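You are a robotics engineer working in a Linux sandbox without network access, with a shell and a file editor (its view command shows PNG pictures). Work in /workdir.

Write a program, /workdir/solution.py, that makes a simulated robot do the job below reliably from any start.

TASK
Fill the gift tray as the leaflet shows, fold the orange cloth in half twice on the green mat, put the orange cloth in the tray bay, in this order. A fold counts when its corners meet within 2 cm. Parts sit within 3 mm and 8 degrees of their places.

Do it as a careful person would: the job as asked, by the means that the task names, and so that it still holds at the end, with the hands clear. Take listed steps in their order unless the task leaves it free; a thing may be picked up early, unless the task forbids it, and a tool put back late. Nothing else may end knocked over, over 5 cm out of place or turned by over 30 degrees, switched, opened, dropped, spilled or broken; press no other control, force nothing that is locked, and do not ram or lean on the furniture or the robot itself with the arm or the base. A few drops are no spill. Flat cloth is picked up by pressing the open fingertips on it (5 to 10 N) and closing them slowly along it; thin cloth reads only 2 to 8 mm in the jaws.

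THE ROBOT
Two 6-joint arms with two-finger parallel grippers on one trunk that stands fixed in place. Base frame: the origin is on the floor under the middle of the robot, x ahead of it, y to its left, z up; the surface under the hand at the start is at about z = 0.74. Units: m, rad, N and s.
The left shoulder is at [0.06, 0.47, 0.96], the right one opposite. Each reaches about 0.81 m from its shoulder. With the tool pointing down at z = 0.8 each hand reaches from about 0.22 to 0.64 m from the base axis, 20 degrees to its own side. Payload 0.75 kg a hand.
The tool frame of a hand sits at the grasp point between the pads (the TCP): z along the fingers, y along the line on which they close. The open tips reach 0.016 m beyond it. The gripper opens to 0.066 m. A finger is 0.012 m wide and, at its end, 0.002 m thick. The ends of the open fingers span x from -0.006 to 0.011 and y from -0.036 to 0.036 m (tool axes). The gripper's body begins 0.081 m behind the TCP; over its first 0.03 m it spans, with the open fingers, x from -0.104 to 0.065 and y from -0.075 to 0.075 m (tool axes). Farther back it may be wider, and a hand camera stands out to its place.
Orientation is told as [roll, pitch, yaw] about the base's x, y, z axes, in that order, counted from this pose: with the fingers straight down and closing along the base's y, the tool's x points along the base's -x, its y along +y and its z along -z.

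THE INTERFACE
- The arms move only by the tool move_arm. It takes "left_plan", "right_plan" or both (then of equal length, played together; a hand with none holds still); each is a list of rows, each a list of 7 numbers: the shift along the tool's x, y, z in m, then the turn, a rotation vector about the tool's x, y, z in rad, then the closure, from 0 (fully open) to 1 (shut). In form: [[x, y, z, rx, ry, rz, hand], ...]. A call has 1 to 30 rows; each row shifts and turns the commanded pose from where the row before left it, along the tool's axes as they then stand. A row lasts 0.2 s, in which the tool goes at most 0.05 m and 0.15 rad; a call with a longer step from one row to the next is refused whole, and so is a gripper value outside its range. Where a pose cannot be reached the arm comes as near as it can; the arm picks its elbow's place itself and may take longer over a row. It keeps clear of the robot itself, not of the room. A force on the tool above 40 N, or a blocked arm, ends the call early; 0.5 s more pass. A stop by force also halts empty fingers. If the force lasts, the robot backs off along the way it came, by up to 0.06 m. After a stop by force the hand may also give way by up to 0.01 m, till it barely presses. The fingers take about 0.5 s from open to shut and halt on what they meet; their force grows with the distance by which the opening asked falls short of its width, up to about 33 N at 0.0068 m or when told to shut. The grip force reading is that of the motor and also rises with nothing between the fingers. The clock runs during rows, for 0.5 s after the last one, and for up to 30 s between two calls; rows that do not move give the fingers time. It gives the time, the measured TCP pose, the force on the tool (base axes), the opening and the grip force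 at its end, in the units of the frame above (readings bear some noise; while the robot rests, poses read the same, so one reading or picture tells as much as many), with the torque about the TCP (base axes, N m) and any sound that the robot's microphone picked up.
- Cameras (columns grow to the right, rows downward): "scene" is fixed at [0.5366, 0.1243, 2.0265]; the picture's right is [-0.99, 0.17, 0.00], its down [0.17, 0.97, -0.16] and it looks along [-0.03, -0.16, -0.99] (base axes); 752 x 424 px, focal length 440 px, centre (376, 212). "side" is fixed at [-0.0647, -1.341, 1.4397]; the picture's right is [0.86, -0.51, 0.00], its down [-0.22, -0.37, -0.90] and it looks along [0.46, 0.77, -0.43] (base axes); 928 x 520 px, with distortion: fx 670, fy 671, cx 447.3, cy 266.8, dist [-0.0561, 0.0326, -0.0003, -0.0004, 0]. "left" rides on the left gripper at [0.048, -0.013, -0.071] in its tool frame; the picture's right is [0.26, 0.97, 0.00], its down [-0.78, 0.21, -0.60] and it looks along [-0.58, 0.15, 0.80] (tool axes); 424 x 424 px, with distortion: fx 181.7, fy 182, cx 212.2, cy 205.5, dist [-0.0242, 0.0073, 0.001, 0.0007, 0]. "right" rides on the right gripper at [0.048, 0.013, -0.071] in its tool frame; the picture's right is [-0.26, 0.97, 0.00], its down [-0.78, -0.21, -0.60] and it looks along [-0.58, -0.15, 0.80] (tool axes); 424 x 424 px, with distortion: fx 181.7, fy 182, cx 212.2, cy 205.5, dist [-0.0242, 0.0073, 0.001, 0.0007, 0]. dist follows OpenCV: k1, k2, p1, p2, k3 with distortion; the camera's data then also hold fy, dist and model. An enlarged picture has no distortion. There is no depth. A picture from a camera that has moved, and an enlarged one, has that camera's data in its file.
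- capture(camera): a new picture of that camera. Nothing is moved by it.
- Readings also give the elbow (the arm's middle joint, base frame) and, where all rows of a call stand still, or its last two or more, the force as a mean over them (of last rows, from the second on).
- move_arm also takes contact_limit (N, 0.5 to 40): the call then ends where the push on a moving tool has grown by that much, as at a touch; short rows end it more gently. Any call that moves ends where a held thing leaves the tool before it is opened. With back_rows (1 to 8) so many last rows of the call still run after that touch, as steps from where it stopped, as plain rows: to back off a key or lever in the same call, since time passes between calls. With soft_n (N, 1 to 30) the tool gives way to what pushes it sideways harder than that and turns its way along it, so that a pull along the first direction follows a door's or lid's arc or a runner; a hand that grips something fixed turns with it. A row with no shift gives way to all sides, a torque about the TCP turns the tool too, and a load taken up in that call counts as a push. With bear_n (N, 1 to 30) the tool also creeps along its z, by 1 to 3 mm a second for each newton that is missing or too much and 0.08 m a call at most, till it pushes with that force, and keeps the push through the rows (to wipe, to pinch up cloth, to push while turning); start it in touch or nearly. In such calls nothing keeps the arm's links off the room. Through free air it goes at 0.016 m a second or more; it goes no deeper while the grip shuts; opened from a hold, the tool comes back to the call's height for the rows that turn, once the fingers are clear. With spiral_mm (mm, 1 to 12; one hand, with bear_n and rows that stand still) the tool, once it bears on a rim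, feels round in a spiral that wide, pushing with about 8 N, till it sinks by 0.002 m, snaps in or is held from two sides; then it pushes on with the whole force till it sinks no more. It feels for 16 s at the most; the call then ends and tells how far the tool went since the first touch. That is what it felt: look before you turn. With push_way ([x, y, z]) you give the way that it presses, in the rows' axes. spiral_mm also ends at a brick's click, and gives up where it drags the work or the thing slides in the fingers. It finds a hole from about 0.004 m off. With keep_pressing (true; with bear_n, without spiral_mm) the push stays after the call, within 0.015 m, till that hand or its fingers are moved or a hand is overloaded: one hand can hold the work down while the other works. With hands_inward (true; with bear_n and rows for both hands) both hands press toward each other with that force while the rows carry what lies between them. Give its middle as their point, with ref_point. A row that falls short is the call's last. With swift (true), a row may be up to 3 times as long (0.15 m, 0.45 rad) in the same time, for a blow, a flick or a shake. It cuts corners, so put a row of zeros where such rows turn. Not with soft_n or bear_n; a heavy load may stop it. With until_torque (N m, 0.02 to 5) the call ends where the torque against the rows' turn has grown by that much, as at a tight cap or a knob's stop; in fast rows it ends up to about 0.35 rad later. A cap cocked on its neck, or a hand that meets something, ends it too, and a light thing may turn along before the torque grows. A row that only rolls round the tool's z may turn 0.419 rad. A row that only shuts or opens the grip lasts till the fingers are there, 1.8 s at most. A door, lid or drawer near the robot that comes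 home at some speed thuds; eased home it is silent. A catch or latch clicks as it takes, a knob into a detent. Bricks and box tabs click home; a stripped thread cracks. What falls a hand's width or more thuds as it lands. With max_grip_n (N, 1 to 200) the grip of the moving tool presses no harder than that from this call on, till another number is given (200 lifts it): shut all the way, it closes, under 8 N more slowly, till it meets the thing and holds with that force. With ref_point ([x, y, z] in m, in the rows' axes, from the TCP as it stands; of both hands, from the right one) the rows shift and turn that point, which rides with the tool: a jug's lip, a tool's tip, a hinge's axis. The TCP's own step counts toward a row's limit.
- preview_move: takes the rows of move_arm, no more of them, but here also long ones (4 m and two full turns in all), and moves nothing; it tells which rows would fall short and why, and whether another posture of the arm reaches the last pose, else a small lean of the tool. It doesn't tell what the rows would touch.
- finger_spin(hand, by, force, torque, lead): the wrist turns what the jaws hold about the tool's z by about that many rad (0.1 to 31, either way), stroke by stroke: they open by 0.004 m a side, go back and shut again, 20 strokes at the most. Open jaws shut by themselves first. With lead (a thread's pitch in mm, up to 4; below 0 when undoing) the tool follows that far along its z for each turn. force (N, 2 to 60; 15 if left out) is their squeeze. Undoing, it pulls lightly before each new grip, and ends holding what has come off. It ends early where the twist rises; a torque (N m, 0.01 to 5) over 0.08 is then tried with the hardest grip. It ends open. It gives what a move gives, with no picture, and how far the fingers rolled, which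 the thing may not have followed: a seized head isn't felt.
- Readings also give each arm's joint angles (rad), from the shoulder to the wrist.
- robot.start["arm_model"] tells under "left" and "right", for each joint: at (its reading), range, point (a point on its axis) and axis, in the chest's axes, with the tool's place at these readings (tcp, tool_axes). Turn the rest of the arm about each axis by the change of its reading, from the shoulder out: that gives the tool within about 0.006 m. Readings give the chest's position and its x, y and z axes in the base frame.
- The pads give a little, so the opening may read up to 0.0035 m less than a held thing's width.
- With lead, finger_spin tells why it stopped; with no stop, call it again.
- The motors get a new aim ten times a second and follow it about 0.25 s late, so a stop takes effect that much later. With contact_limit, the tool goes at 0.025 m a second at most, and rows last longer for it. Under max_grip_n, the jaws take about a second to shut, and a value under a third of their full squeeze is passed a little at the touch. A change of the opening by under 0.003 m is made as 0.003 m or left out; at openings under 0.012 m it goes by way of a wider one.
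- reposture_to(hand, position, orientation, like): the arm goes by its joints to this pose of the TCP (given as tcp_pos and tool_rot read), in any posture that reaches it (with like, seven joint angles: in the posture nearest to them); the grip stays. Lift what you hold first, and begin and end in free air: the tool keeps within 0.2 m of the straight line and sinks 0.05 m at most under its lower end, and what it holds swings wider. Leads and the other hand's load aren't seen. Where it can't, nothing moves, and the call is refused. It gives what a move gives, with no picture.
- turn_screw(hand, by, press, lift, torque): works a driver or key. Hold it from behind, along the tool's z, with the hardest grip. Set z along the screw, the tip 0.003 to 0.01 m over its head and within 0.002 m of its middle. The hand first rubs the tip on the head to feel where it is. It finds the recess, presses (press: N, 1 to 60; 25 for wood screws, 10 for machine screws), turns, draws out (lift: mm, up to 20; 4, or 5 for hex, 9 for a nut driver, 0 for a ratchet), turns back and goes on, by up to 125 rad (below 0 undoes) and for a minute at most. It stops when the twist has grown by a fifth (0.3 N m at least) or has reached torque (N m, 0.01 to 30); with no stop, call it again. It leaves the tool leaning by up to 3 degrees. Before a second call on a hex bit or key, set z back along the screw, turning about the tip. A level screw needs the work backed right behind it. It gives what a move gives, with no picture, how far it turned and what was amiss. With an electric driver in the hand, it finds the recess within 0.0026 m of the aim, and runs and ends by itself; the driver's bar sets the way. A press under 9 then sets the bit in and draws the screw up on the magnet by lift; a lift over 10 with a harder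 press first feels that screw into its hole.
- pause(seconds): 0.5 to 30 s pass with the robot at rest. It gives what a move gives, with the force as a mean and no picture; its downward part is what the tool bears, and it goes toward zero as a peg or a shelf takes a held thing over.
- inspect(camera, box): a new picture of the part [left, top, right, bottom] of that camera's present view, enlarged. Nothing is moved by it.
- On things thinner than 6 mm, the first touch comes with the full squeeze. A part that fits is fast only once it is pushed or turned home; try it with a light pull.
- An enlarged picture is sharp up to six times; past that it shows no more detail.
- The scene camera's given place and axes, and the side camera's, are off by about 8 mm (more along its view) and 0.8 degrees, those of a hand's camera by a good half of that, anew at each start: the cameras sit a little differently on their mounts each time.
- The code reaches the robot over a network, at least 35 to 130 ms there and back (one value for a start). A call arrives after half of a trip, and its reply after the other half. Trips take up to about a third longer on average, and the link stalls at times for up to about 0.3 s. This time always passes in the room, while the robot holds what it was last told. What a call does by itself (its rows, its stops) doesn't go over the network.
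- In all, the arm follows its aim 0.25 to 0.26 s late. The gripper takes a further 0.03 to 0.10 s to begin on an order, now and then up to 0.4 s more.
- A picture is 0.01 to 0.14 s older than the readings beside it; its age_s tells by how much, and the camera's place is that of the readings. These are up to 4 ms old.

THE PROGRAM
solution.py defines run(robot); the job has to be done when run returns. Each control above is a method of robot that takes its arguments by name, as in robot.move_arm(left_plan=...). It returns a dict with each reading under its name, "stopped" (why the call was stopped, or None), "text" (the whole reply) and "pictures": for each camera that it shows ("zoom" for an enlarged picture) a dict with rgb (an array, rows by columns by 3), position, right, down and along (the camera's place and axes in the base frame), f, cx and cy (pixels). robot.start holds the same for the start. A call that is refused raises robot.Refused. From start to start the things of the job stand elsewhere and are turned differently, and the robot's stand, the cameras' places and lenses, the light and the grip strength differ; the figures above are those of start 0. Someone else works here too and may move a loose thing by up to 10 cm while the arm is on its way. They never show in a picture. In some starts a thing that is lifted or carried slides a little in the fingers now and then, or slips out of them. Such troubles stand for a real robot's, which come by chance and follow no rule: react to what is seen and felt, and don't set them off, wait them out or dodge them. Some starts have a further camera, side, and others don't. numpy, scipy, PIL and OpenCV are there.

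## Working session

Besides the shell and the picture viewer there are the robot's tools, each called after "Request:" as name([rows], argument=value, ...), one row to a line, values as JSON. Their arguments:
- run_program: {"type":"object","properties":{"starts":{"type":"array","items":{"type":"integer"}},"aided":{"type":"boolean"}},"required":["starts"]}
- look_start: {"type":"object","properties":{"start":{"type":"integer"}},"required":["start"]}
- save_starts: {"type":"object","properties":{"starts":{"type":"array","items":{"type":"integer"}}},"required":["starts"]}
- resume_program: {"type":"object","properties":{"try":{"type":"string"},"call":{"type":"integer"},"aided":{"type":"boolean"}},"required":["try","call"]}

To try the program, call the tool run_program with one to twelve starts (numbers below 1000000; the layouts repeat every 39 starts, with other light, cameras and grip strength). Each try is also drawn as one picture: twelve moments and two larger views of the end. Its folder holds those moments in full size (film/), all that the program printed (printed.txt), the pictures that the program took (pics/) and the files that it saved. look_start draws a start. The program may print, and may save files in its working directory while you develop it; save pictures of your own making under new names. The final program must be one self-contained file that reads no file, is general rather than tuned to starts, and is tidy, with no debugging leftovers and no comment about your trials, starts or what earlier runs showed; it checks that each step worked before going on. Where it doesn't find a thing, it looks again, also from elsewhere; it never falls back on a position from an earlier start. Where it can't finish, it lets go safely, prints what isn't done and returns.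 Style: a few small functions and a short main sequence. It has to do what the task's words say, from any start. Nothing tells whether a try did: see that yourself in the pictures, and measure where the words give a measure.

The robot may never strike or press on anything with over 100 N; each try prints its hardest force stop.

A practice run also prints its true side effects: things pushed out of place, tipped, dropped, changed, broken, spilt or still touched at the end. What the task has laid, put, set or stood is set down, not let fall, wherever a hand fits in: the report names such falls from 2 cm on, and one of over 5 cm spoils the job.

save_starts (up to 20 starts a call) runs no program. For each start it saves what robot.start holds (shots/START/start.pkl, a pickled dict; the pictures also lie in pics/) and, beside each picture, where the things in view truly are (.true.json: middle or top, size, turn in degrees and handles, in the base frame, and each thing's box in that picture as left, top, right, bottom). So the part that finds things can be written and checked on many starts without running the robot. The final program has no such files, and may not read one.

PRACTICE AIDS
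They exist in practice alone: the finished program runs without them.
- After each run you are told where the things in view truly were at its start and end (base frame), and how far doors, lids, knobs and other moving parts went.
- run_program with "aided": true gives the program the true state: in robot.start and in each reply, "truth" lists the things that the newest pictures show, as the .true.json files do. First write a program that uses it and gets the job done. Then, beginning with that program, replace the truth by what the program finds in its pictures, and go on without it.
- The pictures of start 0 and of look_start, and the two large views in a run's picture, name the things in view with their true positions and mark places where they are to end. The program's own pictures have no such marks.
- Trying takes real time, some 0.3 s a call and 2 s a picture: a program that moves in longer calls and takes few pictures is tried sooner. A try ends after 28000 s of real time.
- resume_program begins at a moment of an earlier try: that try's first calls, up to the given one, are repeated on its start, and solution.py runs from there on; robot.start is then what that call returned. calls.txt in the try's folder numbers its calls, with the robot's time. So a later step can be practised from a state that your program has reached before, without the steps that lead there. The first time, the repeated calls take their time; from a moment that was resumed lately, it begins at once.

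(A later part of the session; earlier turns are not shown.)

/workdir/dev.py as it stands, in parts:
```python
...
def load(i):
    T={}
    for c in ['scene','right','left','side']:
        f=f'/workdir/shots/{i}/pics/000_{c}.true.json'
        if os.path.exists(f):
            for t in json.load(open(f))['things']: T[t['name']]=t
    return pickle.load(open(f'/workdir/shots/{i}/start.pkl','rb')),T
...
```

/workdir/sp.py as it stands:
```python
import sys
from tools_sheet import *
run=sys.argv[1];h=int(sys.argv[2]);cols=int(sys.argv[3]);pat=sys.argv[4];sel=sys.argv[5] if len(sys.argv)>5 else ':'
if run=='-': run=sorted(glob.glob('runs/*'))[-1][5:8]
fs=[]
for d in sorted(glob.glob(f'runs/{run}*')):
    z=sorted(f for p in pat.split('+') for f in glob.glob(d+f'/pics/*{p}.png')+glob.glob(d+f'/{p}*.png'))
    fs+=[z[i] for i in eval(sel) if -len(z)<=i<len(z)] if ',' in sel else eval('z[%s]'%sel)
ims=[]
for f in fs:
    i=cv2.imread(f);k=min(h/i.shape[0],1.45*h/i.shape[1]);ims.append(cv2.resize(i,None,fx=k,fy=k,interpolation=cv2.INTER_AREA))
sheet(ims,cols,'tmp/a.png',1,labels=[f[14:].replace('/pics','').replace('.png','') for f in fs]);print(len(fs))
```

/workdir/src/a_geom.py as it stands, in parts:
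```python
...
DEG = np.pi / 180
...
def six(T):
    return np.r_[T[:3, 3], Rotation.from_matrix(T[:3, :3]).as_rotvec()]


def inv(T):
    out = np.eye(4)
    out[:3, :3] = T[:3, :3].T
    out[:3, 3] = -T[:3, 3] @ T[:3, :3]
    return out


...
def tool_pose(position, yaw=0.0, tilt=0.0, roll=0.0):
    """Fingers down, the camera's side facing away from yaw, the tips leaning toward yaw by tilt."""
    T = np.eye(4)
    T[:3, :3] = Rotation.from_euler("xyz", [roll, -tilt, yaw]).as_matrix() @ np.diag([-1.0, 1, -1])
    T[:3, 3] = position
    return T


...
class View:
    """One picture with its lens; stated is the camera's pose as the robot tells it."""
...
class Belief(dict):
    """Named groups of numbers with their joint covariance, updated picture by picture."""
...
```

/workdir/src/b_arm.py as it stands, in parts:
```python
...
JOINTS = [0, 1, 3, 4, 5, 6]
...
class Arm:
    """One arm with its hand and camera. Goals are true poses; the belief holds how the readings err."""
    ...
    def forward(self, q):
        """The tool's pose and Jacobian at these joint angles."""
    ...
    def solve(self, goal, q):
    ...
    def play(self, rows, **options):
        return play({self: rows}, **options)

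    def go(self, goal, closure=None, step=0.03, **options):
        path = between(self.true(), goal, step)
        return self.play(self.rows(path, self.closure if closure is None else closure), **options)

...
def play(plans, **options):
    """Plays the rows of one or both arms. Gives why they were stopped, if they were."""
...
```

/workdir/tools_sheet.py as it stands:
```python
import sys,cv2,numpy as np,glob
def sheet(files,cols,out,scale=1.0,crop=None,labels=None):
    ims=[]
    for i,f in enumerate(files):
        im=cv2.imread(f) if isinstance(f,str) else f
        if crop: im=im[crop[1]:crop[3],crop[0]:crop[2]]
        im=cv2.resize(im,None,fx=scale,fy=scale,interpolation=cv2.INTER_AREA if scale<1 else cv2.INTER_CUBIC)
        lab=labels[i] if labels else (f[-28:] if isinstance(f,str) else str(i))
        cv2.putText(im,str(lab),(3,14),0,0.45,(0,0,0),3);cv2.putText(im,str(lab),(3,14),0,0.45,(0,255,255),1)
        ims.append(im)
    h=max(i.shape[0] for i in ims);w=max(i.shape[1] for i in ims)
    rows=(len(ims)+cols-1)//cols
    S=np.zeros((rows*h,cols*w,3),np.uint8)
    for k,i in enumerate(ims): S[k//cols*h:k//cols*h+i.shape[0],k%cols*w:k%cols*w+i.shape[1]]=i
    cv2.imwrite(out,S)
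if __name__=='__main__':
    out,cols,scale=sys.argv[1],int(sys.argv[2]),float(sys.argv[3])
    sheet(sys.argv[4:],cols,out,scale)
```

Request:
run_program(starts=[8,16,24,36,4,12,26,19], aided=true)

```text
start 8: the program ran to its end; ended at 46 s after 39 calls; force stops 0; side effects: none; picture: runs/065_start8/film.png
truly, at the start (base frame, m): incense stand middle [0.596, -0.095, 0.757], turned 161.0 degrees; blue powder jar middle [0.394, -0.145, 0.765], turned -51.0 degrees; brass bell middle [0.511, -0.171, 0.779], turned -92.0 degrees; green powder jar middle [0.437, -0.217, 0.765], turned 135.0 degrees; brass candlestick middle [0.368, -0.21, 0.763], turned 116.0 degrees; white candle middle [0.586, -0.235, 0.765], turned 67.0 degrees; stubby incense stick middle [0.305, -0.158, 0.758], turned 50.0 degrees; orange cloth middle [0.426, 0.134, 0.742], its own corners [[0.266, 0.308, 0.74], [0.246, -0.021, 0.74], [0.586, -0.042, 0.74], [0.605, 0.288, 0.74]], 100% lying open; green mat top [0.547, -0.08, 0.74], turned -90.0 degrees; tray bay top [0.365, -0.385, 0.745], turned -90.0 degrees; red-lined gift tray middle [0.396, -0.385, 0.752], turned -90.0 degrees; leaflet middle [0.772, -0.271, 0.873], turned -84.0 degrees
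truly, at the end (base frame, m): incense stand middle [0.596, -0.095, 0.757], turned 161.0 degrees; blue powder jar middle [0.394, -0.145, 0.765], turned -51.0 degrees; brass bell middle [0.511, -0.171, 0.779], turned -92.0 degrees; green powder jar middle [0.437, -0.217, 0.765], turned 135.0 degrees; brass candlestick middle [0.368, -0.21, 0.763], turned 116.0 degrees; white candle middle [0.586, -0.235, 0.765], turned 67.0 degrees; stubby incense stick middle [0.305, -0.158, 0.758], turned 50.0 degrees; orange cloth middle [0.426, 0.134, 0.742], its own corners [[0.266, 0.308, 0.74], [0.246, -0.021, 0.74], [0.586, -0.042, 0.74], [0.605, 0.288, 0.74]], 100% lying open; green mat top [0.547, -0.08, 0.74], turned -90.0 degrees; tray bay top [0.365, -0.385, 0.745], turned -90.0 degrees; red-lined gift tray middle [0.396, -0.385, 0.752], turned -90.0 degrees; leaflet middle [0.772, -0.271, 0.873], turned -84.0 degrees; floor fan vanes middle [0.447, 0.785, 0.99], turned to 0.0 degrees (shut 0.0, open 180.0); wick packet middle [0.447, -0.775, 0.755], turned -93.0 degrees
truly, parts that move: floor fan vanes turns from 0 (shut) to 180 (open) degrees: 0 at the start, 0 to 0 on the way, 0 at the end; teal box lid flap turns from 90 (shut) to 0 (open) degrees: 0 at the start, 0 to 0 on the way, 0 at the end
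top 0.8 0.8 1.0 tray err [-6.1 10.5] 0.0 [12.2 11.9 14.3] mat [0.323 0.54 ]
zoom 0.9 0.8 1.0 tray err [-7.3 10.6] -0.01 [11.  10.2 13.7] mat [0.323 0.54 ]
hand 1.0 0.6 0.0 tray err [4.4 0.7] 0.62 [ 4.4  4.9 10.6] mat [0.323 0.54 ]
hand 1.0 0.7 1.0 tray err [5.1 2.2] 0.54 [2.8 3.4 8.7] mat [0.323 0.54 ]
hand 1.0 0.7 1.0 tray err [4.4 2.4] 0.49 [1.8 3.2 8.1] mat [0.323 0.54 ]
hand 1.0 0.7 0.0 tray err [4.2 2.3] 0.46 [1.5 3.1 8. ] mat [0.323 0.54 ]
J [ 1.1 -0.  -0.1 -1.4 -1.5  0.7] [0.47 0.23 0.34 0.18 0.32 0.51]

start 16: the program ran to its end; ended at 44 s after 39 calls; force stops 0; side effects: none; picture: runs/065_start16/film.png
truly, at the start (base frame, m): incense stand middle [0.435, 0.005, 0.757], turned 19.0 degrees; blue powder jar middle [0.38, -0.052, 0.765], turned -39.0 degrees; brass bell middle [0.481, -0.104, 0.779], turned -53.0 degrees; green powder jar middle [0.547, -0.015, 0.765], turned -46.0 degrees; brass candlestick middle [0.306, -0.022, 0.763], turned -83.0 degrees; white candle middle [0.238, -0.02, 0.765], turned 129.0 degrees; stubby incense stick middle [0.274, -0.094, 0.758], turned -152.0 degrees; orange cloth middle [0.434, 0.256, 0.742], its own corners [[0.285, 0.439, 0.74], [0.245, 0.112, 0.74], [0.583, 0.071, 0.74], [0.622, 0.399, 0.74]], 100% lying open; green mat top [0.547, 0.02, 0.74], turned -90.0 degrees; tray bay top [0.365, -0.285, 0.745], turned -90.0 degrees; red-lined gift tray middle [0.396, -0.285, 0.752], turned -90.0 degrees
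truly, at the end (base frame, m): incense stand middle [0.435, 0.005, 0.757], turned 19.0 degrees; blue powder jar middle [0.38, -0.052, 0.765], turned -39.0 degrees; brass bell middle [0.481, -0.104, 0.779], turned -53.0 degrees; green powder jar middle [0.547, -0.015, 0.765], turned -46.0 degrees; brass candlestick middle [0.306, -0.022, 0.763], turned -83.0 degrees; white candle middle [0.238, -0.02, 0.765], turned 129.0 degrees; stubby incense stick middle [0.274, -0.094, 0.758], turned -152.0 degrees; orange cloth middle [0.434, 0.256, 0.742], its own corners [[0.285, 0.439, 0.74], [0.245, 0.112, 0.74], [0.583, 0.071, 0.74], [0.622, 0.399, 0.74]], 100% lying open; green mat top [0.547, 0.02, 0.74], turned -90.0 degrees; tray bay top [0.365, -0.285, 0.745], turned -90.0 degrees; red-lined gift tray middle [0.396, -0.285, 0.752], turned -90.0 degrees; leaflet middle [0.756, -0.107, 0.873], turned -95.0 degrees; wick packet middle [0.447, -0.675, 0.755], turned -93.0 degrees
truly, parts that move: teal box lid flap turns from 90 (shut) to 0 (open) degrees: 0 at the start, 0 to 0 on the way, 0 at the end; teal box left lid wing turns from 90 (shut) to 0 (open) degrees: 0 at the start, 0 to 0 on the way, 0 at the end; teal box lid turns from 90 (shut) to 0 (open) degrees: 0 at the start, 0 to 0 on the way, 0 at the end
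top 1.0 1.0 1.0 tray err [ 8.7 -2.4] 0.22 [10.8 10.8 14.5] mat [0.339 0.538]
zoom 0.8 1.0 1.0 tray err [ 6.2 -1.4] 0.24 [ 9.5  9.8 13.5] mat [0.34  0.539]
hand 1.0 0.7 0.0 tray err [ 4.7 -2.1] -0.01 [ 4.5  4.7 10.9] mat [0.34  0.539]
hand 1.0 0.9 1.0 tray err [ 5.  -3.2] 0.03 [3.4 3.2 8.8] mat [0.34  0.539]
hand 1.0 0.9 1.0 tray err [ 2.6 -3.4] -0.0 [2.4 3.1 8.3] mat [0.34  0.539]
hand 1.0 0.8 0.0 tray err [ 3.6 -2.9] 0.03 [2.1 3.  8.2] mat [0.34  0.539]
J [ 0.9  0.1 -0.1 -2.9 -0.9 -4. ] [0.48 0.23 0.37 0.15 0.32 0.51]

start 24: the program ran to its end; ended at 44 s after 39 calls; force stops 0; side effects: none; picture: runs/065_start24/film.png
truly, at the start (base frame, m): incense stand middle [0.247, -0.116, 0.757], turned -4.0 degrees; blue powder jar middle [0.318, -0.195, 0.765], turned 11.0 degrees; brass bell middle [0.518, -0.194, 0.779], turned 4.0 degrees; green powder jar middle [0.509, -0.11, 0.765], turned -1.0 degrees; brass candlestick middle [0.62, -0.145, 0.763], turned 23.0 degrees; white candle middle [0.461, -0.112, 0.765], turned 128.0 degrees; stubby incense stick middle [0.374, -0.144, 0.758], turned 16.0 degrees; orange cloth middle [0.406, 0.128, 0.742], its own corners [[0.207, 0.255, 0.74], [0.272, -0.068, 0.74], [0.605, -0.002, 0.74], [0.54, 0.323, 0.74]], 100% lying open; green mat top [0.547, -0.08, 0.74], turned -90.0 degrees; tray bay top [0.365, -0.385, 0.745], turned -90.0 degrees; red-lined gift tray middle [0.396, -0.385, 0.752], turned -90.0 degrees; leaflet middle [0.767, -0.183, 0.873], turned -90.0 degrees
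truly, at the end (base frame, m): incense stand middle [0.247, -0.116, 0.757], turned -4.0 degrees; blue powder jar middle [0.318, -0.195, 0.765], turned 11.0 degrees; brass bell middle [0.518, -0.194, 0.779], turned 4.0 degrees; green powder jar middle [0.509, -0.11, 0.765], turned -1.0 degrees; brass candlestick middle [0.62, -0.145, 0.763], turned 23.0 degrees; white candle middle [0.461, -0.112, 0.765], turned 128.0 degrees; stubby incense stick middle [0.374, -0.144, 0.758], turned 16.0 degrees; orange cloth middle [0.406, 0.128, 0.742], its own corners [[0.207, 0.255, 0.74], [0.272, -0.068, 0.74], [0.605, -0.002, 0.74], [0.54, 0.323, 0.74]], 100% lying open; green mat top [0.547, -0.08, 0.74], turned -90.0 degrees; tray bay top [0.365, -0.385, 0.745], turned -90.0 degrees; red-lined gift tray middle [0.396, -0.385, 0.752], turned -90.0 degrees; leaflet middle [0.767, -0.183, 0.873], turned -90.0 degrees; floor fan vanes middle [0.447, 0.784, 0.99], turned to 0.0 degrees (shut 0.0, open 180.0); wick packet middle [0.447, -0.775, 0.755], turned -93.0 degrees; gold parcel middle [0.337, -0.775, 0.757], turned -85.0 degrees
truly, parts that move: floor fan vanes turns from 0 (shut) to 180 (open) degrees: 0 at the start, 0 to 0 on the way, 0 at the end; teal box lid flap turns from 90 (shut) to 0 (open) degrees: 0 at the start, 0 to 0 on the way, 0 at the end
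top 0.8 0.9 1.0 tray err [-0.9 -6.2] 0.71 [11.5 10.6 14.4] mat [0.341 0.541]
zoom 0.9 0.9 1.0 tray err [-1.2 -5.2] 0.63 [10.4 10.  13.5] mat [0.341 0.541]
hand 1.0 0.8 0.0 tray err [ 4.9 -1.2] 0.82 [ 4.3  5.1 11.4] mat [0.341 0.541]
hand 1.0 0.9 1.0 tray err [7.3 2.2] 0.55 [ 2.6  3.7 10.3] mat [0.341 0.54 ]
hand 1.0 0.8 0.9 tray err [6.4 1.3] 0.47 [1.7 3.5 9.6] mat [0.342 0.541]
hand 1.0 1.0 0.0 tray err [6.4 1.8] 0.52 [1.5 3.4 9.5] mat [0.341 0.54 ]
J [ 1.1 -0.1  0.1 -2.  -1.6 -0.5] [0.55 0.21 0.33 0.16 0.32 0.51]

start 36: the program ran to its end; ended at 43 s after 39 calls; force stops 0; side effects: none; picture: runs/065_start36/film.png
truly, at the start (base frame, m): incense stand middle [0.586, -0.135, 0.757], turned -35.0 degrees; blue powder jar middle [0.349, -0.14, 0.765], turned -58.0 degrees; brass bell middle [0.511, -0.204, 0.779], turned 55.0 degrees; green powder jar middle [0.372, -0.208, 0.765], turned -166.0 degrees; brass candlestick middle [0.284, -0.201, 0.763], turned 75.0 degrees; white candle middle [0.471, -0.147, 0.765], turned 16.0 degrees; stubby incense stick middle [0.452, -0.111, 0.758], turned 92.0 degrees; orange cloth middle [0.47, 0.129, 0.742], its own corners [[0.285, 0.277, 0.74], [0.316, -0.051, 0.74], [0.655, -0.02, 0.74], [0.624, 0.309, 0.74]], 100% lying open; green mat top [0.547, -0.08, 0.74], turned -90.0 degrees; tray bay top [0.365, -0.385, 0.745], turned -90.0 degrees; red-lined gift tray middle [0.396, -0.385, 0.752], turned -90.0 degrees; leaflet middle [0.73, -0.237, 0.873], turned -92.0 degrees
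truly, at the end (base frame, m): incense stand middle [0.586, -0.135, 0.757], turned -35.0 degrees; blue powder jar middle [0.349, -0.14, 0.765], turned -58.0 degrees; brass bell middle [0.511, -0.204, 0.779], turned 55.0 degrees; green powder jar middle [0.372, -0.208, 0.765], turned -166.0 degrees; brass candlestick middle [0.284, -0.201, 0.763], turned 75.0 degrees; white candle middle [0.471, -0.147, 0.765], turned 16.0 degrees; stubby incense stick middle [0.452, -0.111, 0.758], turned 92.0 degrees; orange cloth middle [0.47, 0.129, 0.742], its own corners [[0.285, 0.277, 0.74], [0.316, -0.051, 0.74], [0.655, -0.02, 0.74], [0.624, 0.309, 0.74]], 100% lying open; green mat top [0.547, -0.08, 0.74], turned -90.0 degrees; tray bay top [0.365, -0.385, 0.745], turned -90.0 degrees; red-lined gift tray middle [0.396, -0.385, 0.752], turned -90.0 degrees; leaflet middle [0.73, -0.237, 0.873], turned -92.0 degrees; floor fan vanes middle [0.447, 0.785, 0.99], turned to 0.0 degrees (shut 0.0, open 180.0); wick packet middle [0.447, -0.775, 0.755], turned -93.0 degrees
truly, parts that move: floor fan vanes turns from 0 (shut) to 180 (open) degrees: 0 at the start, 0 to 0 on the way, 0 at the end; teal box lid flap turns from 90 (shut) to 0 (open) degrees: 0 at the start, 0 to 0 on the way, 0 at the end
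top 0.8 0.9 1.0 tray err [ 4.5 -0.3] 0.16 [10.8 10.3 14. ] mat [0.341 0.54 ]
zoom 1.0 1.0 1.0 tray err [5.5 0.2] 0.15 [ 9.7  9.8 13.3] mat [0.341 0.54 ]
hand 1.0 0.8 0.0 tray err [-3.6  3.5] 0.04 [ 4.2  5.  11.6] mat [0.341 0.541]
hand 0.9 0.9 0.9 tray err [-4.6  2.1] 0.14 [ 2.8  3.7 10.5] mat [0.341 0.54 ]
hand 1.0 0.7 0.9 tray err [-5.5  1.8] 0.13 [1.8 3.5 9.8] mat [0.341 0.54 ]
hand 1.0 0.8 0.0 tray err [-5.3  2.5] 0.18 [1.6 3.4 9.7] mat [0.341 0.54 ]
J [-0.9 -0.2  0.1  3.3  1.5 -0.1] [0.56 0.22 0.33 0.16 0.31 0.52]

start 4: the program ran to its end; ended at 45 s after 39 calls; force stops 0; side effects: none; picture: runs/065_start4/film.png
truly, at the start (base frame, m): incense stand middle [0.59, -0.137, 0.757], turned 95.0 degrees; blue powder jar middle [0.322, -0.124, 0.765], turned 82.0 degrees; brass bell middle [0.39, -0.111, 0.779], turned -34.0 degrees; green powder jar middle [0.518, -0.048, 0.765], turned -55.0 degrees; brass candlestick middle [0.321, -0.058, 0.763], turned -177.0 degrees; white candle middle [0.411, -0.001, 0.765], turned 153.0 degrees; stubby incense stick middle [0.364, 0.001, 0.758], turned -146.0 degrees; orange cloth middle [0.451, 0.258, 0.742], its own corners [[0.299, 0.439, 0.74], [0.265, 0.111, 0.74], [0.603, 0.075, 0.74], [0.637, 0.404, 0.74]], 100% lying open; green mat top [0.547, 0.02, 0.74], turned -90.0 degrees; tray bay top [0.365, -0.285, 0.745], turned -90.0 degrees; red-lined gift tray middle [0.396, -0.285, 0.752], turned -90.0 degrees
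truly, at the end (base frame, m): incense stand middle [0.59, -0.137, 0.757], turned 95.0 degrees; blue powder jar middle [0.322, -0.124, 0.765], turned 82.0 degrees; brass bell middle [0.39, -0.111, 0.779], turned -34.0 degrees; green powder jar middle [0.518, -0.048, 0.765], turned -55.0 degrees; brass candlestick middle [0.321, -0.058, 0.763], turned -177.0 degrees; white candle middle [0.411, -0.001, 0.765], turned 153.0 degrees; stubby incense stick middle [0.364, 0.001, 0.758], turned -146.0 degrees; orange cloth middle [0.451, 0.258, 0.742], its own corners [[0.299, 0.439, 0.74], [0.265, 0.111, 0.74], [0.603, 0.075, 0.74], [0.637, 0.404, 0.74]], 100% lying open; green mat top [0.547, 0.02, 0.74], turned -90.0 degrees; tray bay top [0.365, -0.285, 0.745], turned -90.0 degrees; red-lined gift tray middle [0.396, -0.285, 0.752], turned -90.0 degrees; leaflet middle [0.786, -0.18, 0.873], turned -92.0 degrees; wick packet middle [0.447, -0.675, 0.755], turned -93.0 degrees
truly, parts that move: teal box lid flap turns from 90 (shut) to 0 (open) degrees: 0 at the start, 0 to 0 on the way, 0 at the end; teal box left lid wing turns from 90 (shut) to 0 (open) degrees: 0 at the start, 0 to 0 on the way, 0 at the end; teal box lid turns from 90 (shut) to 0 (open) degrees: 0 at the start, 0 to 0 on the way, 0 at the end
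top 0.9 0.9 1.0 tray err [ 1.5 -2.3] 0.87 [11.  10.7 14.8] mat [0.34  0.539]
zoom 0.7 0.9 1.0 tray err [ 1.1 -1.2] 0.8 [ 9.7  9.7 13.7] mat [0.341 0.54 ]
hand 1.0 0.7 0.0 tray err [0.2 3.4] 0.44 [ 4.5  4.8 11.3] mat [0.341 0.54 ]
hand 1.0 1.0 1.0 tray err [-0.1  2.4] 0.52 [3.4 3.3 9.2] mat [0.341 0.54 ]
hand 1.0 0.9 0.9 tray err [-2.2  2. ] 0.48 [2.4 3.1 8.5] mat [0.341 0.54 ]
hand 1.0 0.8 0.0 tray err [-1.7  2.3] 0.48 [2.1 3.  8.4] mat [0.341 0.54 ]
J [ 0.3 -0.2  0.2  0.5 -0.  -1.6] [0.49 0.22 0.36 0.15 0.32 0.51]

start 12: the program ran to its end; ended at 47 s after 39 calls; force stops 0; side effects: none; picture: runs/065_start12/film.png
truly, at the start (base frame, m): incense stand middle [0.384, -0.133, 0.757], turned 12.0 degrees; blue powder jar middle [0.564, -0.191, 0.765], turned 104.0 degrees; brass bell middle [0.626, -0.204, 0.779], turned -90.0 degrees; green powder jar middle [0.473, -0.18, 0.765], turned -114.0 degrees; brass candlestick middle [0.331, -0.193, 0.763], turned 169.0 degrees; white candle middle [0.447, -0.124, 0.765], turned -30.0 degrees; stubby incense stick middle [0.274, -0.158, 0.758], turned -166.0 degrees; orange cloth middle [0.423, 0.176, 0.742], its own corners [[0.263, 0.35, 0.74], [0.243, 0.021, 0.74], [0.583, 0.0, 0.74], [0.602, 0.331, 0.74]], 100% lying open; green mat top [0.547, -0.08, 0.74], turned -90.0 degrees; tray bay top [0.365, -0.385, 0.745], turned -90.0 degrees; red-lined gift tray middle [0.396, -0.385, 0.752], turned -90.0 degrees; leaflet middle [0.784, -0.351, 0.873], turned -86.0 degrees
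truly, at the end (base frame, m): incense stand middle [0.384, -0.133, 0.757], turned 12.0 degrees; blue powder jar middle [0.564, -0.191, 0.765], turned 104.0 degrees; brass bell middle [0.626, -0.204, 0.779], turned -90.0 degrees; green powder jar middle [0.473, -0.18, 0.765], turned -114.0 degrees; brass candlestick middle [0.331, -0.193, 0.763], turned 169.0 degrees; white candle middle [0.447, -0.124, 0.765], turned -30.0 degrees; stubby incense stick middle [0.274, -0.158, 0.758], turned -166.0 degrees; orange cloth middle [0.423, 0.176, 0.742], its own corners [[0.263, 0.35, 0.74], [0.243, 0.021, 0.74], [0.583, 0.0, 0.74], [0.602, 0.331, 0.74]], 100% lying open; green mat top [0.547, -0.08, 0.74], turned -90.0 degrees; tray bay top [0.365, -0.385, 0.745], turned -90.0 degrees; red-lined gift tray middle [0.396, -0.385, 0.752], turned -90.0 degrees; leaflet middle [0.784, -0.351, 0.873], turned -86.0 degrees; floor fan vanes middle [0.447, 0.785, 0.99], turned to 0.0 degrees (shut 0.0, open 180.0); wick packet middle [0.447, -0.775, 0.755], turned -93.0 degrees; gold parcel middle [0.337, -0.775, 0.757], turned -85.0 degrees
truly, parts that move: floor fan vanes turns from 0 (shut) to 180 (open) degrees: 0 at the start, 0 to 0 on the way, 0 at the end; teal box lid flap turns from 90 (shut) to 0 (open) degrees: 0 at the start, 0 to 0 on the way, 0 at the end
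top 0.8 0.8 1.0 tray err [ 7.9 -5.8] -0.34 [10.4 12.5 14.1] mat [0.341 0.54 ]
zoom 0.7 0.9 1.0 tray err [ 5.8 -4.3] -0.41 [ 9.3 10.7 13.5] mat [0.341 0.54 ]
hand 0.9 0.7 0.9 tray err [ 4.8 11.8] -0.25 [ 4.3  4.9 12.5] mat [0.341 0.542]
hand 0.7 1.0 1.0 tray err [-0.1 12. ] -0.04 [ 2.6  3.8 11.2] mat [0.341 0.541]
hand 1.0 0.9 1.0 tray err [ 4.4 11.7] 0.54 [ 1.7  3.6 10.3] mat [0.341 0.541]
hand 1.0 0.7 0.0 tray err [ 4.9 12.3] 0.6 [ 1.6  3.5 10.2] mat [0.341 0.541]
J [-2.5 -0.9  0.5 10.4 -2.3 -1.7] [0.58 0.22 0.34 0.18 0.31 0.53]

start 26: the program ran to its end; ended at 45 s after 39 calls; force stops 0; side effects: none; picture: runs/065_start26/film.png
truly, at the start (base frame, m): incense stand middle [0.64, -0.279, 0.757], turned 61.0 degrees; blue powder jar middle [0.573, -0.253, 0.765], turned -34.0 degrees; brass bell middle [0.311, -0.193, 0.779], turned 134.0 degrees; green powder jar middle [0.404, -0.229, 0.765], turned 25.0 degrees; brass candlestick middle [0.429, -0.147, 0.763], turned -25.0 degrees; white candle middle [0.499, -0.204, 0.765], turned -28.0 degrees; stubby incense stick middle [0.668, -0.196, 0.758], turned -98.0 degrees; orange cloth middle [0.529, 0.063, 0.742], its own corners [[0.359, 0.227, 0.74], [0.359, -0.102, 0.74], [0.699, -0.103, 0.74], [0.699, 0.227, 0.74]], 100% lying open; green mat top [0.597, -0.13, 0.74], turned -90.0 degrees; tray bay top [0.415, -0.435, 0.745], turned -90.0 degrees; red-lined gift tray middle [0.446, -0.435, 0.752], turned -90.0 degrees
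truly, at the end (base frame, m): incense stand middle [0.64, -0.279, 0.757], turned 61.0 degrees; blue powder jar middle [0.573, -0.253, 0.765], turned -34.0 degrees; brass bell middle [0.311, -0.193, 0.779], turned 134.0 degrees; green powder jar middle [0.404, -0.229, 0.765], turned 25.0 degrees; brass candlestick middle [0.429, -0.147, 0.763], turned -25.0 degrees; white candle middle [0.499, -0.204, 0.765], turned -28.0 degrees; stubby incense stick middle [0.668, -0.196, 0.758], turned -98.0 degrees; orange cloth middle [0.529, 0.063, 0.742], its own corners [[0.359, 0.227, 0.74], [0.359, -0.102, 0.74], [0.699, -0.103, 0.74], [0.699, 0.227, 0.74]], 100% lying open; green mat top [0.597, -0.13, 0.74], turned -90.0 degrees; tray bay top [0.415, -0.435, 0.745], turned -90.0 degrees; red-lined gift tray middle [0.446, -0.435, 0.752], turned -90.0 degrees; leaflet middle [0.802, -0.357, 0.873], turned -89.0 degrees; floor fan vanes middle [0.497, 0.734, 0.99], turned to 0.0 degrees (shut 0.0, open 180.0); wick packet middle [0.497, -0.825, 0.755], turned -93.0 degrees; gold parcel middle [0.387, -0.825, 0.757], turned -85.0 degrees
truly, parts that move: floor fan vanes turns from 0 (shut) to 180 (open) degrees: 0 at the start, 0 to 0 on the way, 0 at the end
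top 0.8 0.9 1.0 tray err [-3.4 -4.1] -0.18 [10.9 11.  14.4] mat [0.341 0.54 ]
zoom 0.9 1.0 1.0 tray err [-3.7 -4.9] -0.25 [ 9.6 10.1 13.6] mat [0.341 0.54 ]
hand 0.8 0.8 1.0 tray err [-0.1 -4.8] 0.04 [ 4.3  4.9 12.2] mat [0.341 0.54 ]
hand 0.9 1.0 1.0 tray err [-3.3  1. ] -0.09 [ 2.4  4.  10.6] mat [0.341 0.54 ]
hand 1.0 0.9 1.0 tray err [-1.1  1.6] 0.06 [1.4 3.9 9.9] mat [0.341 0.54 ]
hand 1.0 0.7 0.0 tray err [-0.2  2.3] 0.12 [1.2 3.8 9.8] mat [0.341 0.54 ]
J [-0.8 -0.4  0.3  2.7 -0.4  0.9] [0.56 0.21 0.36 0.18 0.35 0.51]

start 19: the program ran to its end; ended at 45 s after 39 calls; force stops 0; side effects: none; picture: runs/065_start19/film.png
truly, at the start (base frame, m): incense stand middle [0.342, -0.14, 0.757], turned 102.0 degrees; blue powder jar middle [0.361, -0.213, 0.765], turned 73.0 degrees; brass bell middle [0.572, -0.184, 0.779], turned 65.0 degrees; green powder jar middle [0.588, -0.286, 0.765], turned 86.0 degrees; brass candlestick middle [0.397, -0.097, 0.763], turned -49.0 degrees; white candle middle [0.499, -0.12, 0.765], turned -63.0 degrees; stubby incense stick middle [0.46, -0.157, 0.758], turned 124.0 degrees; orange cloth middle [0.402, 0.143, 0.742], its own corners [[0.211, 0.282, 0.74], [0.256, -0.044, 0.74], [0.593, 0.002, 0.74], [0.548, 0.329, 0.74]], 100% lying open; green mat top [0.547, -0.08, 0.74], turned -90.0 degrees; tray bay top [0.365, -0.385, 0.745], turned -90.0 degrees; red-lined gift tray middle [0.396, -0.385, 0.752], turned -90.0 degrees; leaflet middle [0.761, -0.159, 0.873], turned -91.0 degrees
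truly, at the end (base frame, m): incense stand middle [0.342, -0.14, 0.757], turned 102.0 degrees; blue powder jar middle [0.361, -0.213, 0.765], turned 73.0 degrees; brass bell middle [0.572, -0.184, 0.779], turned 65.0 degrees; green powder jar middle [0.588, -0.286, 0.765], turned 86.0 degrees; brass candlestick middle [0.397, -0.097, 0.763], turned -49.0 degrees; white candle middle [0.499, -0.12, 0.765], turned -63.0 degrees; stubby incense stick middle [0.46, -0.157, 0.758], turned 124.0 degrees; orange cloth middle [0.402, 0.143, 0.742], its own corners [[0.211, 0.282, 0.74], [0.256, -0.044, 0.74], [0.593, 0.002, 0.74], [0.548, 0.329, 0.74]], 100% lying open; green mat top [0.547, -0.08, 0.74], turned -90.0 degrees; tray bay top [0.365, -0.385, 0.745], turned -90.0 degrees; red-lined gift tray middle [0.396, -0.385, 0.752], turned -90.0 degrees; leaflet middle [0.761, -0.159, 0.873], turned -91.0 degrees; floor fan vanes middle [0.447, 0.784, 0.99], turned to 0.0 degrees (shut 0.0, open 180.0); wick packet middle [0.447, -0.775, 0.755], turned -93.0 degrees
truly, parts that move: floor fan vanes turns from 0 (shut) to 180 (open) degrees: 0 at the start, 0 to 0 on the way, 0 at the end; teal box lid flap turns from 90 (shut) to 0 (open) degrees: 0 at the start, 0 to 0 on the way, 0 at the end
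top 0.8 0.8 0.7 tray err [3.7 8.7] -0.37 [12.3 11.3 14.7] mat [0.34  0.456]
zoom 0.8 0.9 0.6 tray err [2.2 6.5] -0.46 [10.8  9.6 13.8] mat [0.34  0.457]
hand 0.9 0.8 0.0 tray err [11.  -0.4] 0.3 [ 4.3  4.8 11.2] mat [0.341 0.457]
hand 0.7 0.6 0.8 tray err [12.9 -0.7] 0.2 [2.8 3.4 9.4] mat [0.341 0.457]
hand 1.0 0.0 0.9 tray err [10.4 -0.8] 0.21 [1.8 3.3 8.7] mat [0.341 0.457]
hand 1.0 0.9 0.0 tray err [11.1 -0.4] 0.27 [1.5 3.2 8.6] mat [0.341 0.457]
J [ 0.4  0.  -0.1 -0.8 -2.9  3.9] [0.5  0.23 0.36 0.17 0.34 0.51]
```

```bash
cd /workdir; python3 sp.py 065 424 2 zoom "(0,)"; cat > tmp/q.py <<'E'
import numpy as np,glob
np.set_printoptions(suppress=True,linewidth=200,precision=2)
for f in sorted(glob.glob('runs/065*/log.npy')):
    L=np.load(f)*180/np.pi;aim,q=L[:,0],L[:,1];lag=aim-q;dq=np.diff(q,axis=0);lag=lag[1:]
    print(f[9:17],' '.join('J%d %.2f/%.2f(%.2f)'%(j+1,np.median(lag[dq[:,j]>.04,j]),np.median(lag[dq[:,j]<-.04,j]),max(np.std(lag[dq[:,j]>.04,j]),np.std(lag[dq[:,j]<-.04,j]))) for j in range(6)),'creep',dq[-1])
L=np.load('runs/065_start24/log.npy')*180/np.pi;L-=L[0,1]
for j in range(3): print(L[:,0,j]);print(L[:,1,j])
E
python3 tmp/q.py 2>/dev/null
```

```text
8
start12/ J1 0.20/-0.13(0.19) J2 0.18/-0.72(0.45) J3 -0.02/-0.18(0.31) J4 -0.22/-0.14(0.13) J5 -0.19/-0.12(0.26) J6 0.16/-0.05(0.19) creep [ 0.07 -0.08 -0.15 -0.04 -0.07 -0.07]
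start16/ J1 0.19/-0.05(0.15) J2 0.04/-1.21(0.44) J3 0.07/-0.01(0.23) J4 -0.35/-0.57(0.12) J5 -0.32/-0.29(0.25) J6 0.28/0.17(0.18) creep [ 0.04 -0.03 -0.2  -0.08  0.08  0.08]
start19/ J1 0.17/-0.08(0.08) J2 0.21/-0.83(0.47) J3 -0.26/-0.14(0.27) J4 -0.24/-0.17(0.14) J5 -0.03/-0.03(0.20) J6 0.01/-0.01(0.19) creep [ 0.02 -0.07 -0.04 -0.03 -0.11 -0.37]
start24/ J1 0.12/-0.12(0.14) J2 0.27/-1.04(0.33) J3 -0.00/-0.09(0.35) J4 -0.49/-0.54(0.19) J5 -0.15/-0.19(0.19) J6 0.26/0.28(0.17) creep [-0.01 -0.01 -0.19 -0.02  0.09  0.12]
start26/ J1 0.13/-0.21(0.10) J2 -0.06/-1.00(0.34) J3 0.28/0.28(0.19) J4 0.15/0.09(0.17) J5 -0.32/-0.36(0.17) J6 -0.10/-0.00(0.14) creep [ 0.02 -0.09  0.06 -0.01 -0.2   0.08]
start36/ J1 0.04/-0.22(0.15) J2 0.12/-0.86(0.40) J3 -0.13/-0.14(0.27) J4 -0.03/-0.05(0.24) J5 -0.04/-0.31(0.24) J6 -0.24/-0.11(0.20) creep [-0.03 -0.08 -0.22  0.38 -0.01 -0.59]
start4/l J1 0.15/-0.06(0.10) J2 0.15/-1.18(0.48) J3 -0.19/-0.19(0.21) J4 -0.61/-0.67(0.15) J5 -0.16/-0.10(0.22) J6 0.33/0.17(0.13) creep [ 0.06 -0.02 -0.07 -0.04 -0.01 -0.05]
start8/l J1 0.08/-0.01(0.09) J2 0.19/-0.90(0.47) J3 0.03/-0.39(0.23) J4 -0.22/-0.29(0.11) J5 0.07/0.09(0.21) J6 0.02/0.07(0.25) creep [ 0.07 -0.03 -0.18 -0.02  0.09  0.02]
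[ 0.16  0.21  0.25  0.14  0.08 -0.32 -0.48 -0.56 -0.56 -0.47 -0.41 -0.4  -0.38 -0.5  -0.51 -0.38 -0.31 -0.34 -0.34 -0.08 -0.08  0.15  0.24  0.18  0.18  0.26  0.32  0.32]
[ 0.    0.08  0.06  0.05  0.04 -0.07 -0.5  -0.52 -0.48 -0.49 -0.48 -0.5  -0.52 -0.49 -0.49 -0.42 -0.43 -0.37 -0.39 -0.23 -0.19 -0.04  0.12  0.13  0.15  0.16  0.18  0.17]
[ 0.39  0.8   0.94  0.86  0.8  -0.15 -0.43 -1.25 -1.49 -1.04 -0.77 -0.64 -0.45 -0.07  0.04  0.38  0.44  0.46  0.63  0.57  0.57 -0.19 -0.34 -0.2   0.08 -0.13 -0.28 -0.28]
[ 0.    0.42  0.54  0.72  0.7   0.66  0.7   0.07 -0.1  -0.08 -0.13 -0.13 -0.15 -0.15 -0.14 -0.08  0.16  0.15  0.36  0.45  0.52  0.51  0.5   0.49  0.49  0.53  0.48  0.47]
[-0.28 -0.12 -0.03 -0.27 -0.27 -0.36 -0.45 -0.37 -0.34 -0.18  0.04 -0.45 -0.86 -0.73 -0.54 -0.86 -0.88 -1.59 -1.9  -2.24 -2.42 -3.66 -3.87 -3.95 -4.23 -4.34 -4.61 -4.61]
[ 0.   -0.07 -0.02 -0.27 -0.24 -0.38 -0.47 -0.49 -0.56 -0.65 -0.57 -0.56 -0.65 -0.67 -0.71 -0.65 -0.8  -1.35 -1.78 -1.92 -2.15 -3.48 -3.78 -3.84 -4.14 -4.22 -4.38 -4.58]
```

View /workdir/tmp/a.png

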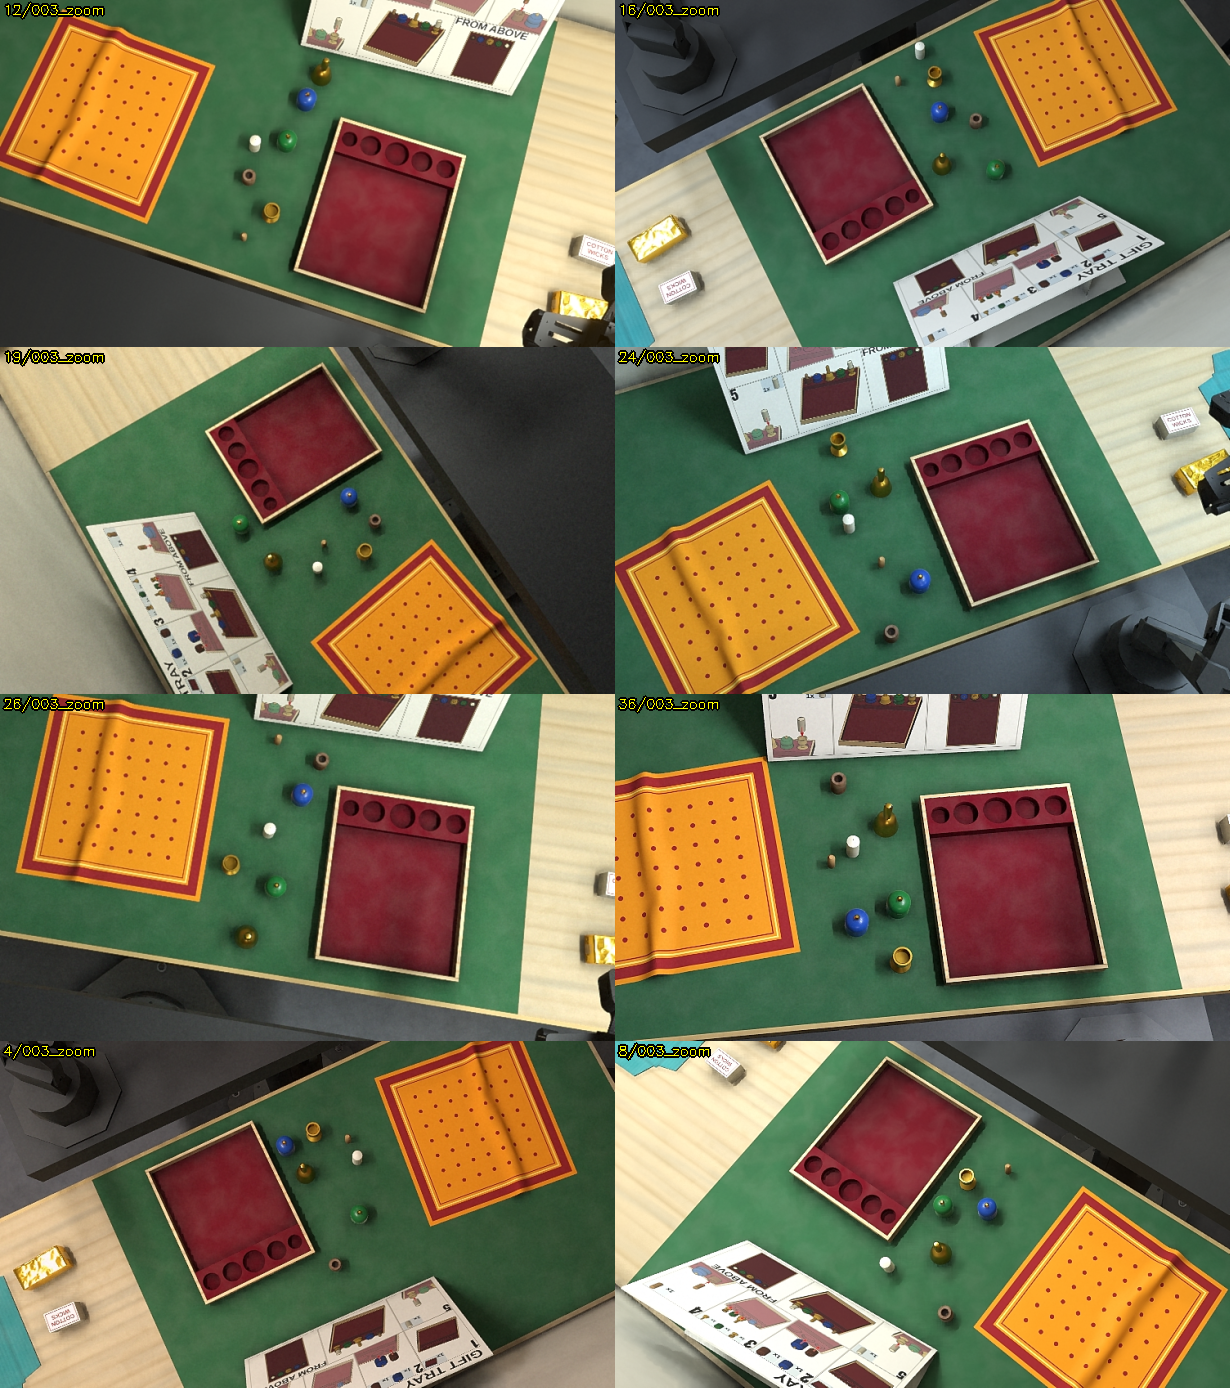

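```bash
cd /workdir; tail -4 runs/065_start24/calls.txt | cut -c1-300; cat runs/065_start24/pics/011_right.json | tr -d '\n ' | cut -c1-700; echo; cat > solution.py <<'E'
import numpy as np
def run(robot):
    def p(t,r): print(t,r['right_tcp_pos'],r['right_tool_rot'],r['right_joint angles'],r['right_grip_width'],r['right_contact_force'])
    for k in range(3):
        p('move',robot.move_arm(right_plan=[[0,0,-.002*(k==0),0,0,0,0]]))
        p('pause',robot.pause(seconds=1))
        for j in range(2):
            r=robot.capture(camera='right');c=r['pictures']['right'];print('  ',[k for k in r if 'right' in k][:2],c['position'],c['along'],c['right'])
E
```

```text
36 38.4 s move_arm
37 39.1 s move_arm
38 40.1 s move_arm
39 43.7 s pause
cat: runs/065_start24/pics/011_right.json: No such file or directory
```

Request:
resume_program(try="065_start24", call=12)

```text
start 24: the program ran to its end; ended at 27 s after 12 calls; force stops 0; side effects: none; picture: runs/066_start24/film.png
truly, at the start (base frame, m): incense stand middle [0.247, -0.116, 0.757], turned -4.0 degrees; blue powder jar middle [0.318, -0.195, 0.765], turned 11.0 degrees; brass bell middle [0.518, -0.194, 0.779], turned 4.0 degrees; green powder jar middle [0.509, -0.11, 0.765], turned -1.0 degrees; brass candlestick middle [0.62, -0.145, 0.763], turned 23.0 degrees; white candle middle [0.461, -0.112, 0.765], turned 128.0 degrees; stubby incense stick middle [0.374, -0.144, 0.758], turned 16.0 degrees; orange cloth middle [0.406, 0.128, 0.742], its own corners [[0.207, 0.255, 0.74], [0.272, -0.068, 0.74], [0.605, -0.002, 0.74], [0.54, 0.323, 0.74]], 100% lying open; green mat top [0.547, -0.08, 0.74], turned -90.0 degrees; tray bay top [0.365, -0.385, 0.745], turned -90.0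 degrees; red-lined gift tray middle [0.396, -0.385, 0.752], turned -90.0 degrees; leaflet middle [0.767, -0.183, 0.873], turned -90.0 degrees
truly, at the end (base frame, m): incense stand middle [0.247, -0.116, 0.757], turned -4.0 degrees; blue powder jar middle [0.318, -0.195, 0.765], turned 11.0 degrees; brass bell middle [0.518, -0.194, 0.779], turned 4.0 degrees; green powder jar middle [0.509, -0.11, 0.765], turned -1.0 degrees; brass candlestick middle [0.62, -0.145, 0.763], turned 23.0 degrees; white candle middle [0.461, -0.112, 0.765], turned 128.0 degrees; stubby incense stick middle [0.374, -0.144, 0.758], turned 16.0 degrees; orange cloth middle [0.406, 0.128, 0.742], its own corners [[0.207, 0.255, 0.74], [0.272, -0.068, 0.74], [0.605, -0.002, 0.74], [0.54, 0.323, 0.74]], 100% lying open; green mat top [0.547, -0.08, 0.74], turned -90.0 degrees; tray bay top [0.365, -0.385, 0.745], turned -90.0 degrees; red-lined gift tray middle [0.396, -0.385, 0.752], turned -90.0 degrees; leaflet middle [0.767, -0.183, 0.873], turned -90.0 degrees; floor fan vanes middle [0.447, 0.784, 0.99], turned to 0.0 degrees (shut 0.0, open 180.0); wick packet middle [0.447, -0.775, 0.755], turned -93.0 degrees; gold parcel middle [0.337, -0.775, 0.757], turned -85.0 degrees
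truly, parts that move: floor fan vanes turns from 0 (shut) to 180 (open) degrees: 0 at the start, 0 to 0 on the way, 0 at the end; teal box lid flap turns from 90 (shut) to 0 (open) degrees: 0 at the start, 0 to 0 on the way, 0 at the end
move [0.5066, -0.3977, 0.861] [0.037, -0.016, 1.531] [0.15, 0.485, 0.0, 1.562, 0.024, 1.129, -1.393] 0.0661 [-8.2, -2.0, 0.6]
pause [0.5068, -0.3976, 0.861] [0.037, -0.016, 1.531] [0.15, 0.485, 0.0, 1.56, 0.024, 1.129, -1.393] 0.0661 [-4.4, -0.5, 0.0]
   [] [ 0.4963 -0.4465  0.9312] [ 0.1479  0.585  -0.7974] [-0.9554  0.2929  0.0377]
   [] [ 0.4963 -0.4465  0.9312] [ 0.1479  0.585  -0.7974] [-0.9554  0.2929  0.0377]
move [0.5069, -0.3976, 0.8611] [0.037, -0.016, 1.531] [0.15, 0.485, 0.0, 1.56, 0.024, 1.129, -1.393] 0.0661 [-4.8, -0.7, 0.8]
pause [0.507, -0.3975, 0.8611] [0.037, -0.016, 1.531] [0.15, 0.485, 0.0, 1.56, 0.024, 1.129, -1.393] 0.0661 [-4.7, -1.0, 0.5]
   [] [ 0.4965 -0.4464  0.9312] [ 0.1481  0.5851 -0.7973] [-0.9554  0.2927  0.0373]
   [] [ 0.4965 -0.4464  0.9312] [ 0.1481  0.5851 -0.7973] [-0.9555  0.2927  0.0373]
move [0.5071, -0.3975, 0.8611] [0.037, -0.016, 1.531] [0.15, 0.485, 0.0, 1.56, 0.024, 1.129, -1.393] 0.0661 [-3.8, -1.8, 0.9]
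pause [0.5073, -0.3976, 0.8611] [0.037, -0.016, 1.531] [0.15, 0.485, 0.0, 1.559, 0.024, 1.129, -1.393] 0.0661 [-3.2, -1.0, 0.9]
   [] [ 0.4967 -0.4463  0.9312] [ 0.1483  0.5851 -0.7973] [-0.9555  0.2926  0.037 ]
   [] [ 0.4967 -0.4463  0.9312] [ 0.1483  0.5851 -0.7973] [-0.9555  0.2926  0.037 ]
```

```bash
cd /workdir; cat > y2.py <<'E'
import pickle
def run(robot):
    b=Belief();l,r=Arm(robot,b,'left'),Arm(robot,b,'right');log=[]
    def note():
        v=View(robot.capture(camera='right')['pictures']['right'])
        log.append(dict(aim=r.aim,q=r.q,j=np.array(r.reply['right_joint angles'])[JOINTS],cam=v.stated@inv(r.mount),T=r.forward(r.q)[0]))
        log[-1]['Tj']=r.forward(log[-1]['j'])[0];log[-1]['qc']=r.solve(log[-1]['cam'],r.q)
    rng=np.random.default_rng(1)
    for p,yaw,tilt in(((.30,-.4,.95),0,10),((.36,-.2,.9),60,0),((.6,-.15,.92),20,25),((.5,-.4,.86),90,0)):
        r.go(tool_pose(p,yaw*DEG,tilt*DEG),step=.045);note()
    for k in range(40):
        d=rng.normal(size=6)*np.array([.15,.5,.4,.3,.3,.3])*DEG
        if k%2: d=abs(d)*np.sign(last)*.5
        last=d;row=six(inv(r.forward(r.aim)[0])@r.forward(r.aim+d)[0]);r.aim=r.aim+d
        r.play([[*map(float,row),0.]]);note()
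    pickle.dump(log,open('log.pkl','wb'))
E
cat src/a_geom.py src/b_arm.py y2.py > solution.py
```

```text
(no output)
```

Request:
run_program(starts=[12], aided=true)

```text
start 12: the program ran to its end; ended at 52 s after 88 calls; force stops 0; side effects: none; picture: runs/067_start12/film.png
truly, at the start (base frame, m): incense stand middle [0.384, -0.133, 0.757], turned 12.0 degrees; blue powder jar middle [0.564, -0.191, 0.765], turned 104.0 degrees; brass bell middle [0.626, -0.204, 0.779], turned -90.0 degrees; green powder jar middle [0.473, -0.18, 0.765], turned -114.0 degrees; brass candlestick middle [0.331, -0.193, 0.763], turned 169.0 degrees; white candle middle [0.447, -0.124, 0.765], turned -30.0 degrees; stubby incense stick middle [0.274, -0.158, 0.758], turned -166.0 degrees; orange cloth middle [0.423, 0.176, 0.742], its own corners [[0.263, 0.35, 0.74], [0.243, 0.021, 0.74], [0.583, 0.0, 0.74], [0.602, 0.331, 0.74]], 100% lying open; green mat top [0.547, -0.08, 0.74], turned -90.0 degrees; tray bay top [0.365, -0.385, 0.745], turned -90.0 degrees; red-lined gift tray middle [0.396, -0.385, 0.752], turned -90.0 degrees; leaflet middle [0.784, -0.351, 0.873], turned -86.0 degrees
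truly, at the end (base frame, m): incense stand middle [0.384, -0.133, 0.757], turned 12.0 degrees; blue powder jar middle [0.564, -0.191, 0.765], turned 104.0 degrees; brass bell middle [0.626, -0.204, 0.779], turned -90.0 degrees; green powder jar middle [0.473, -0.18, 0.765], turned -114.0 degrees; brass candlestick middle [0.331, -0.193, 0.763], turned 169.0 degrees; white candle middle [0.447, -0.124, 0.765], turned -30.0 degrees; stubby incense stick middle [0.274, -0.158, 0.758], turned -166.0 degrees; orange cloth middle [0.423, 0.176, 0.742], its own corners [[0.263, 0.35, 0.74], [0.243, 0.021, 0.74], [0.583, 0.0, 0.74], [0.602, 0.331, 0.74]], 100% lying open; green mat top [0.547, -0.08, 0.74], turned -90.0 degrees; tray bay top [0.365, -0.385, 0.745], turned -90.0 degrees; red-lined gift tray middle [0.396, -0.385, 0.752], turned -90.0 degrees; leaflet middle [0.784, -0.351, 0.873], turned -86.0 degrees; wick packet middle [0.447, -0.775, 0.755], turned -93.0 degrees; gold parcel middle [0.337, -0.775, 0.757], turned -85.0 degrees
```

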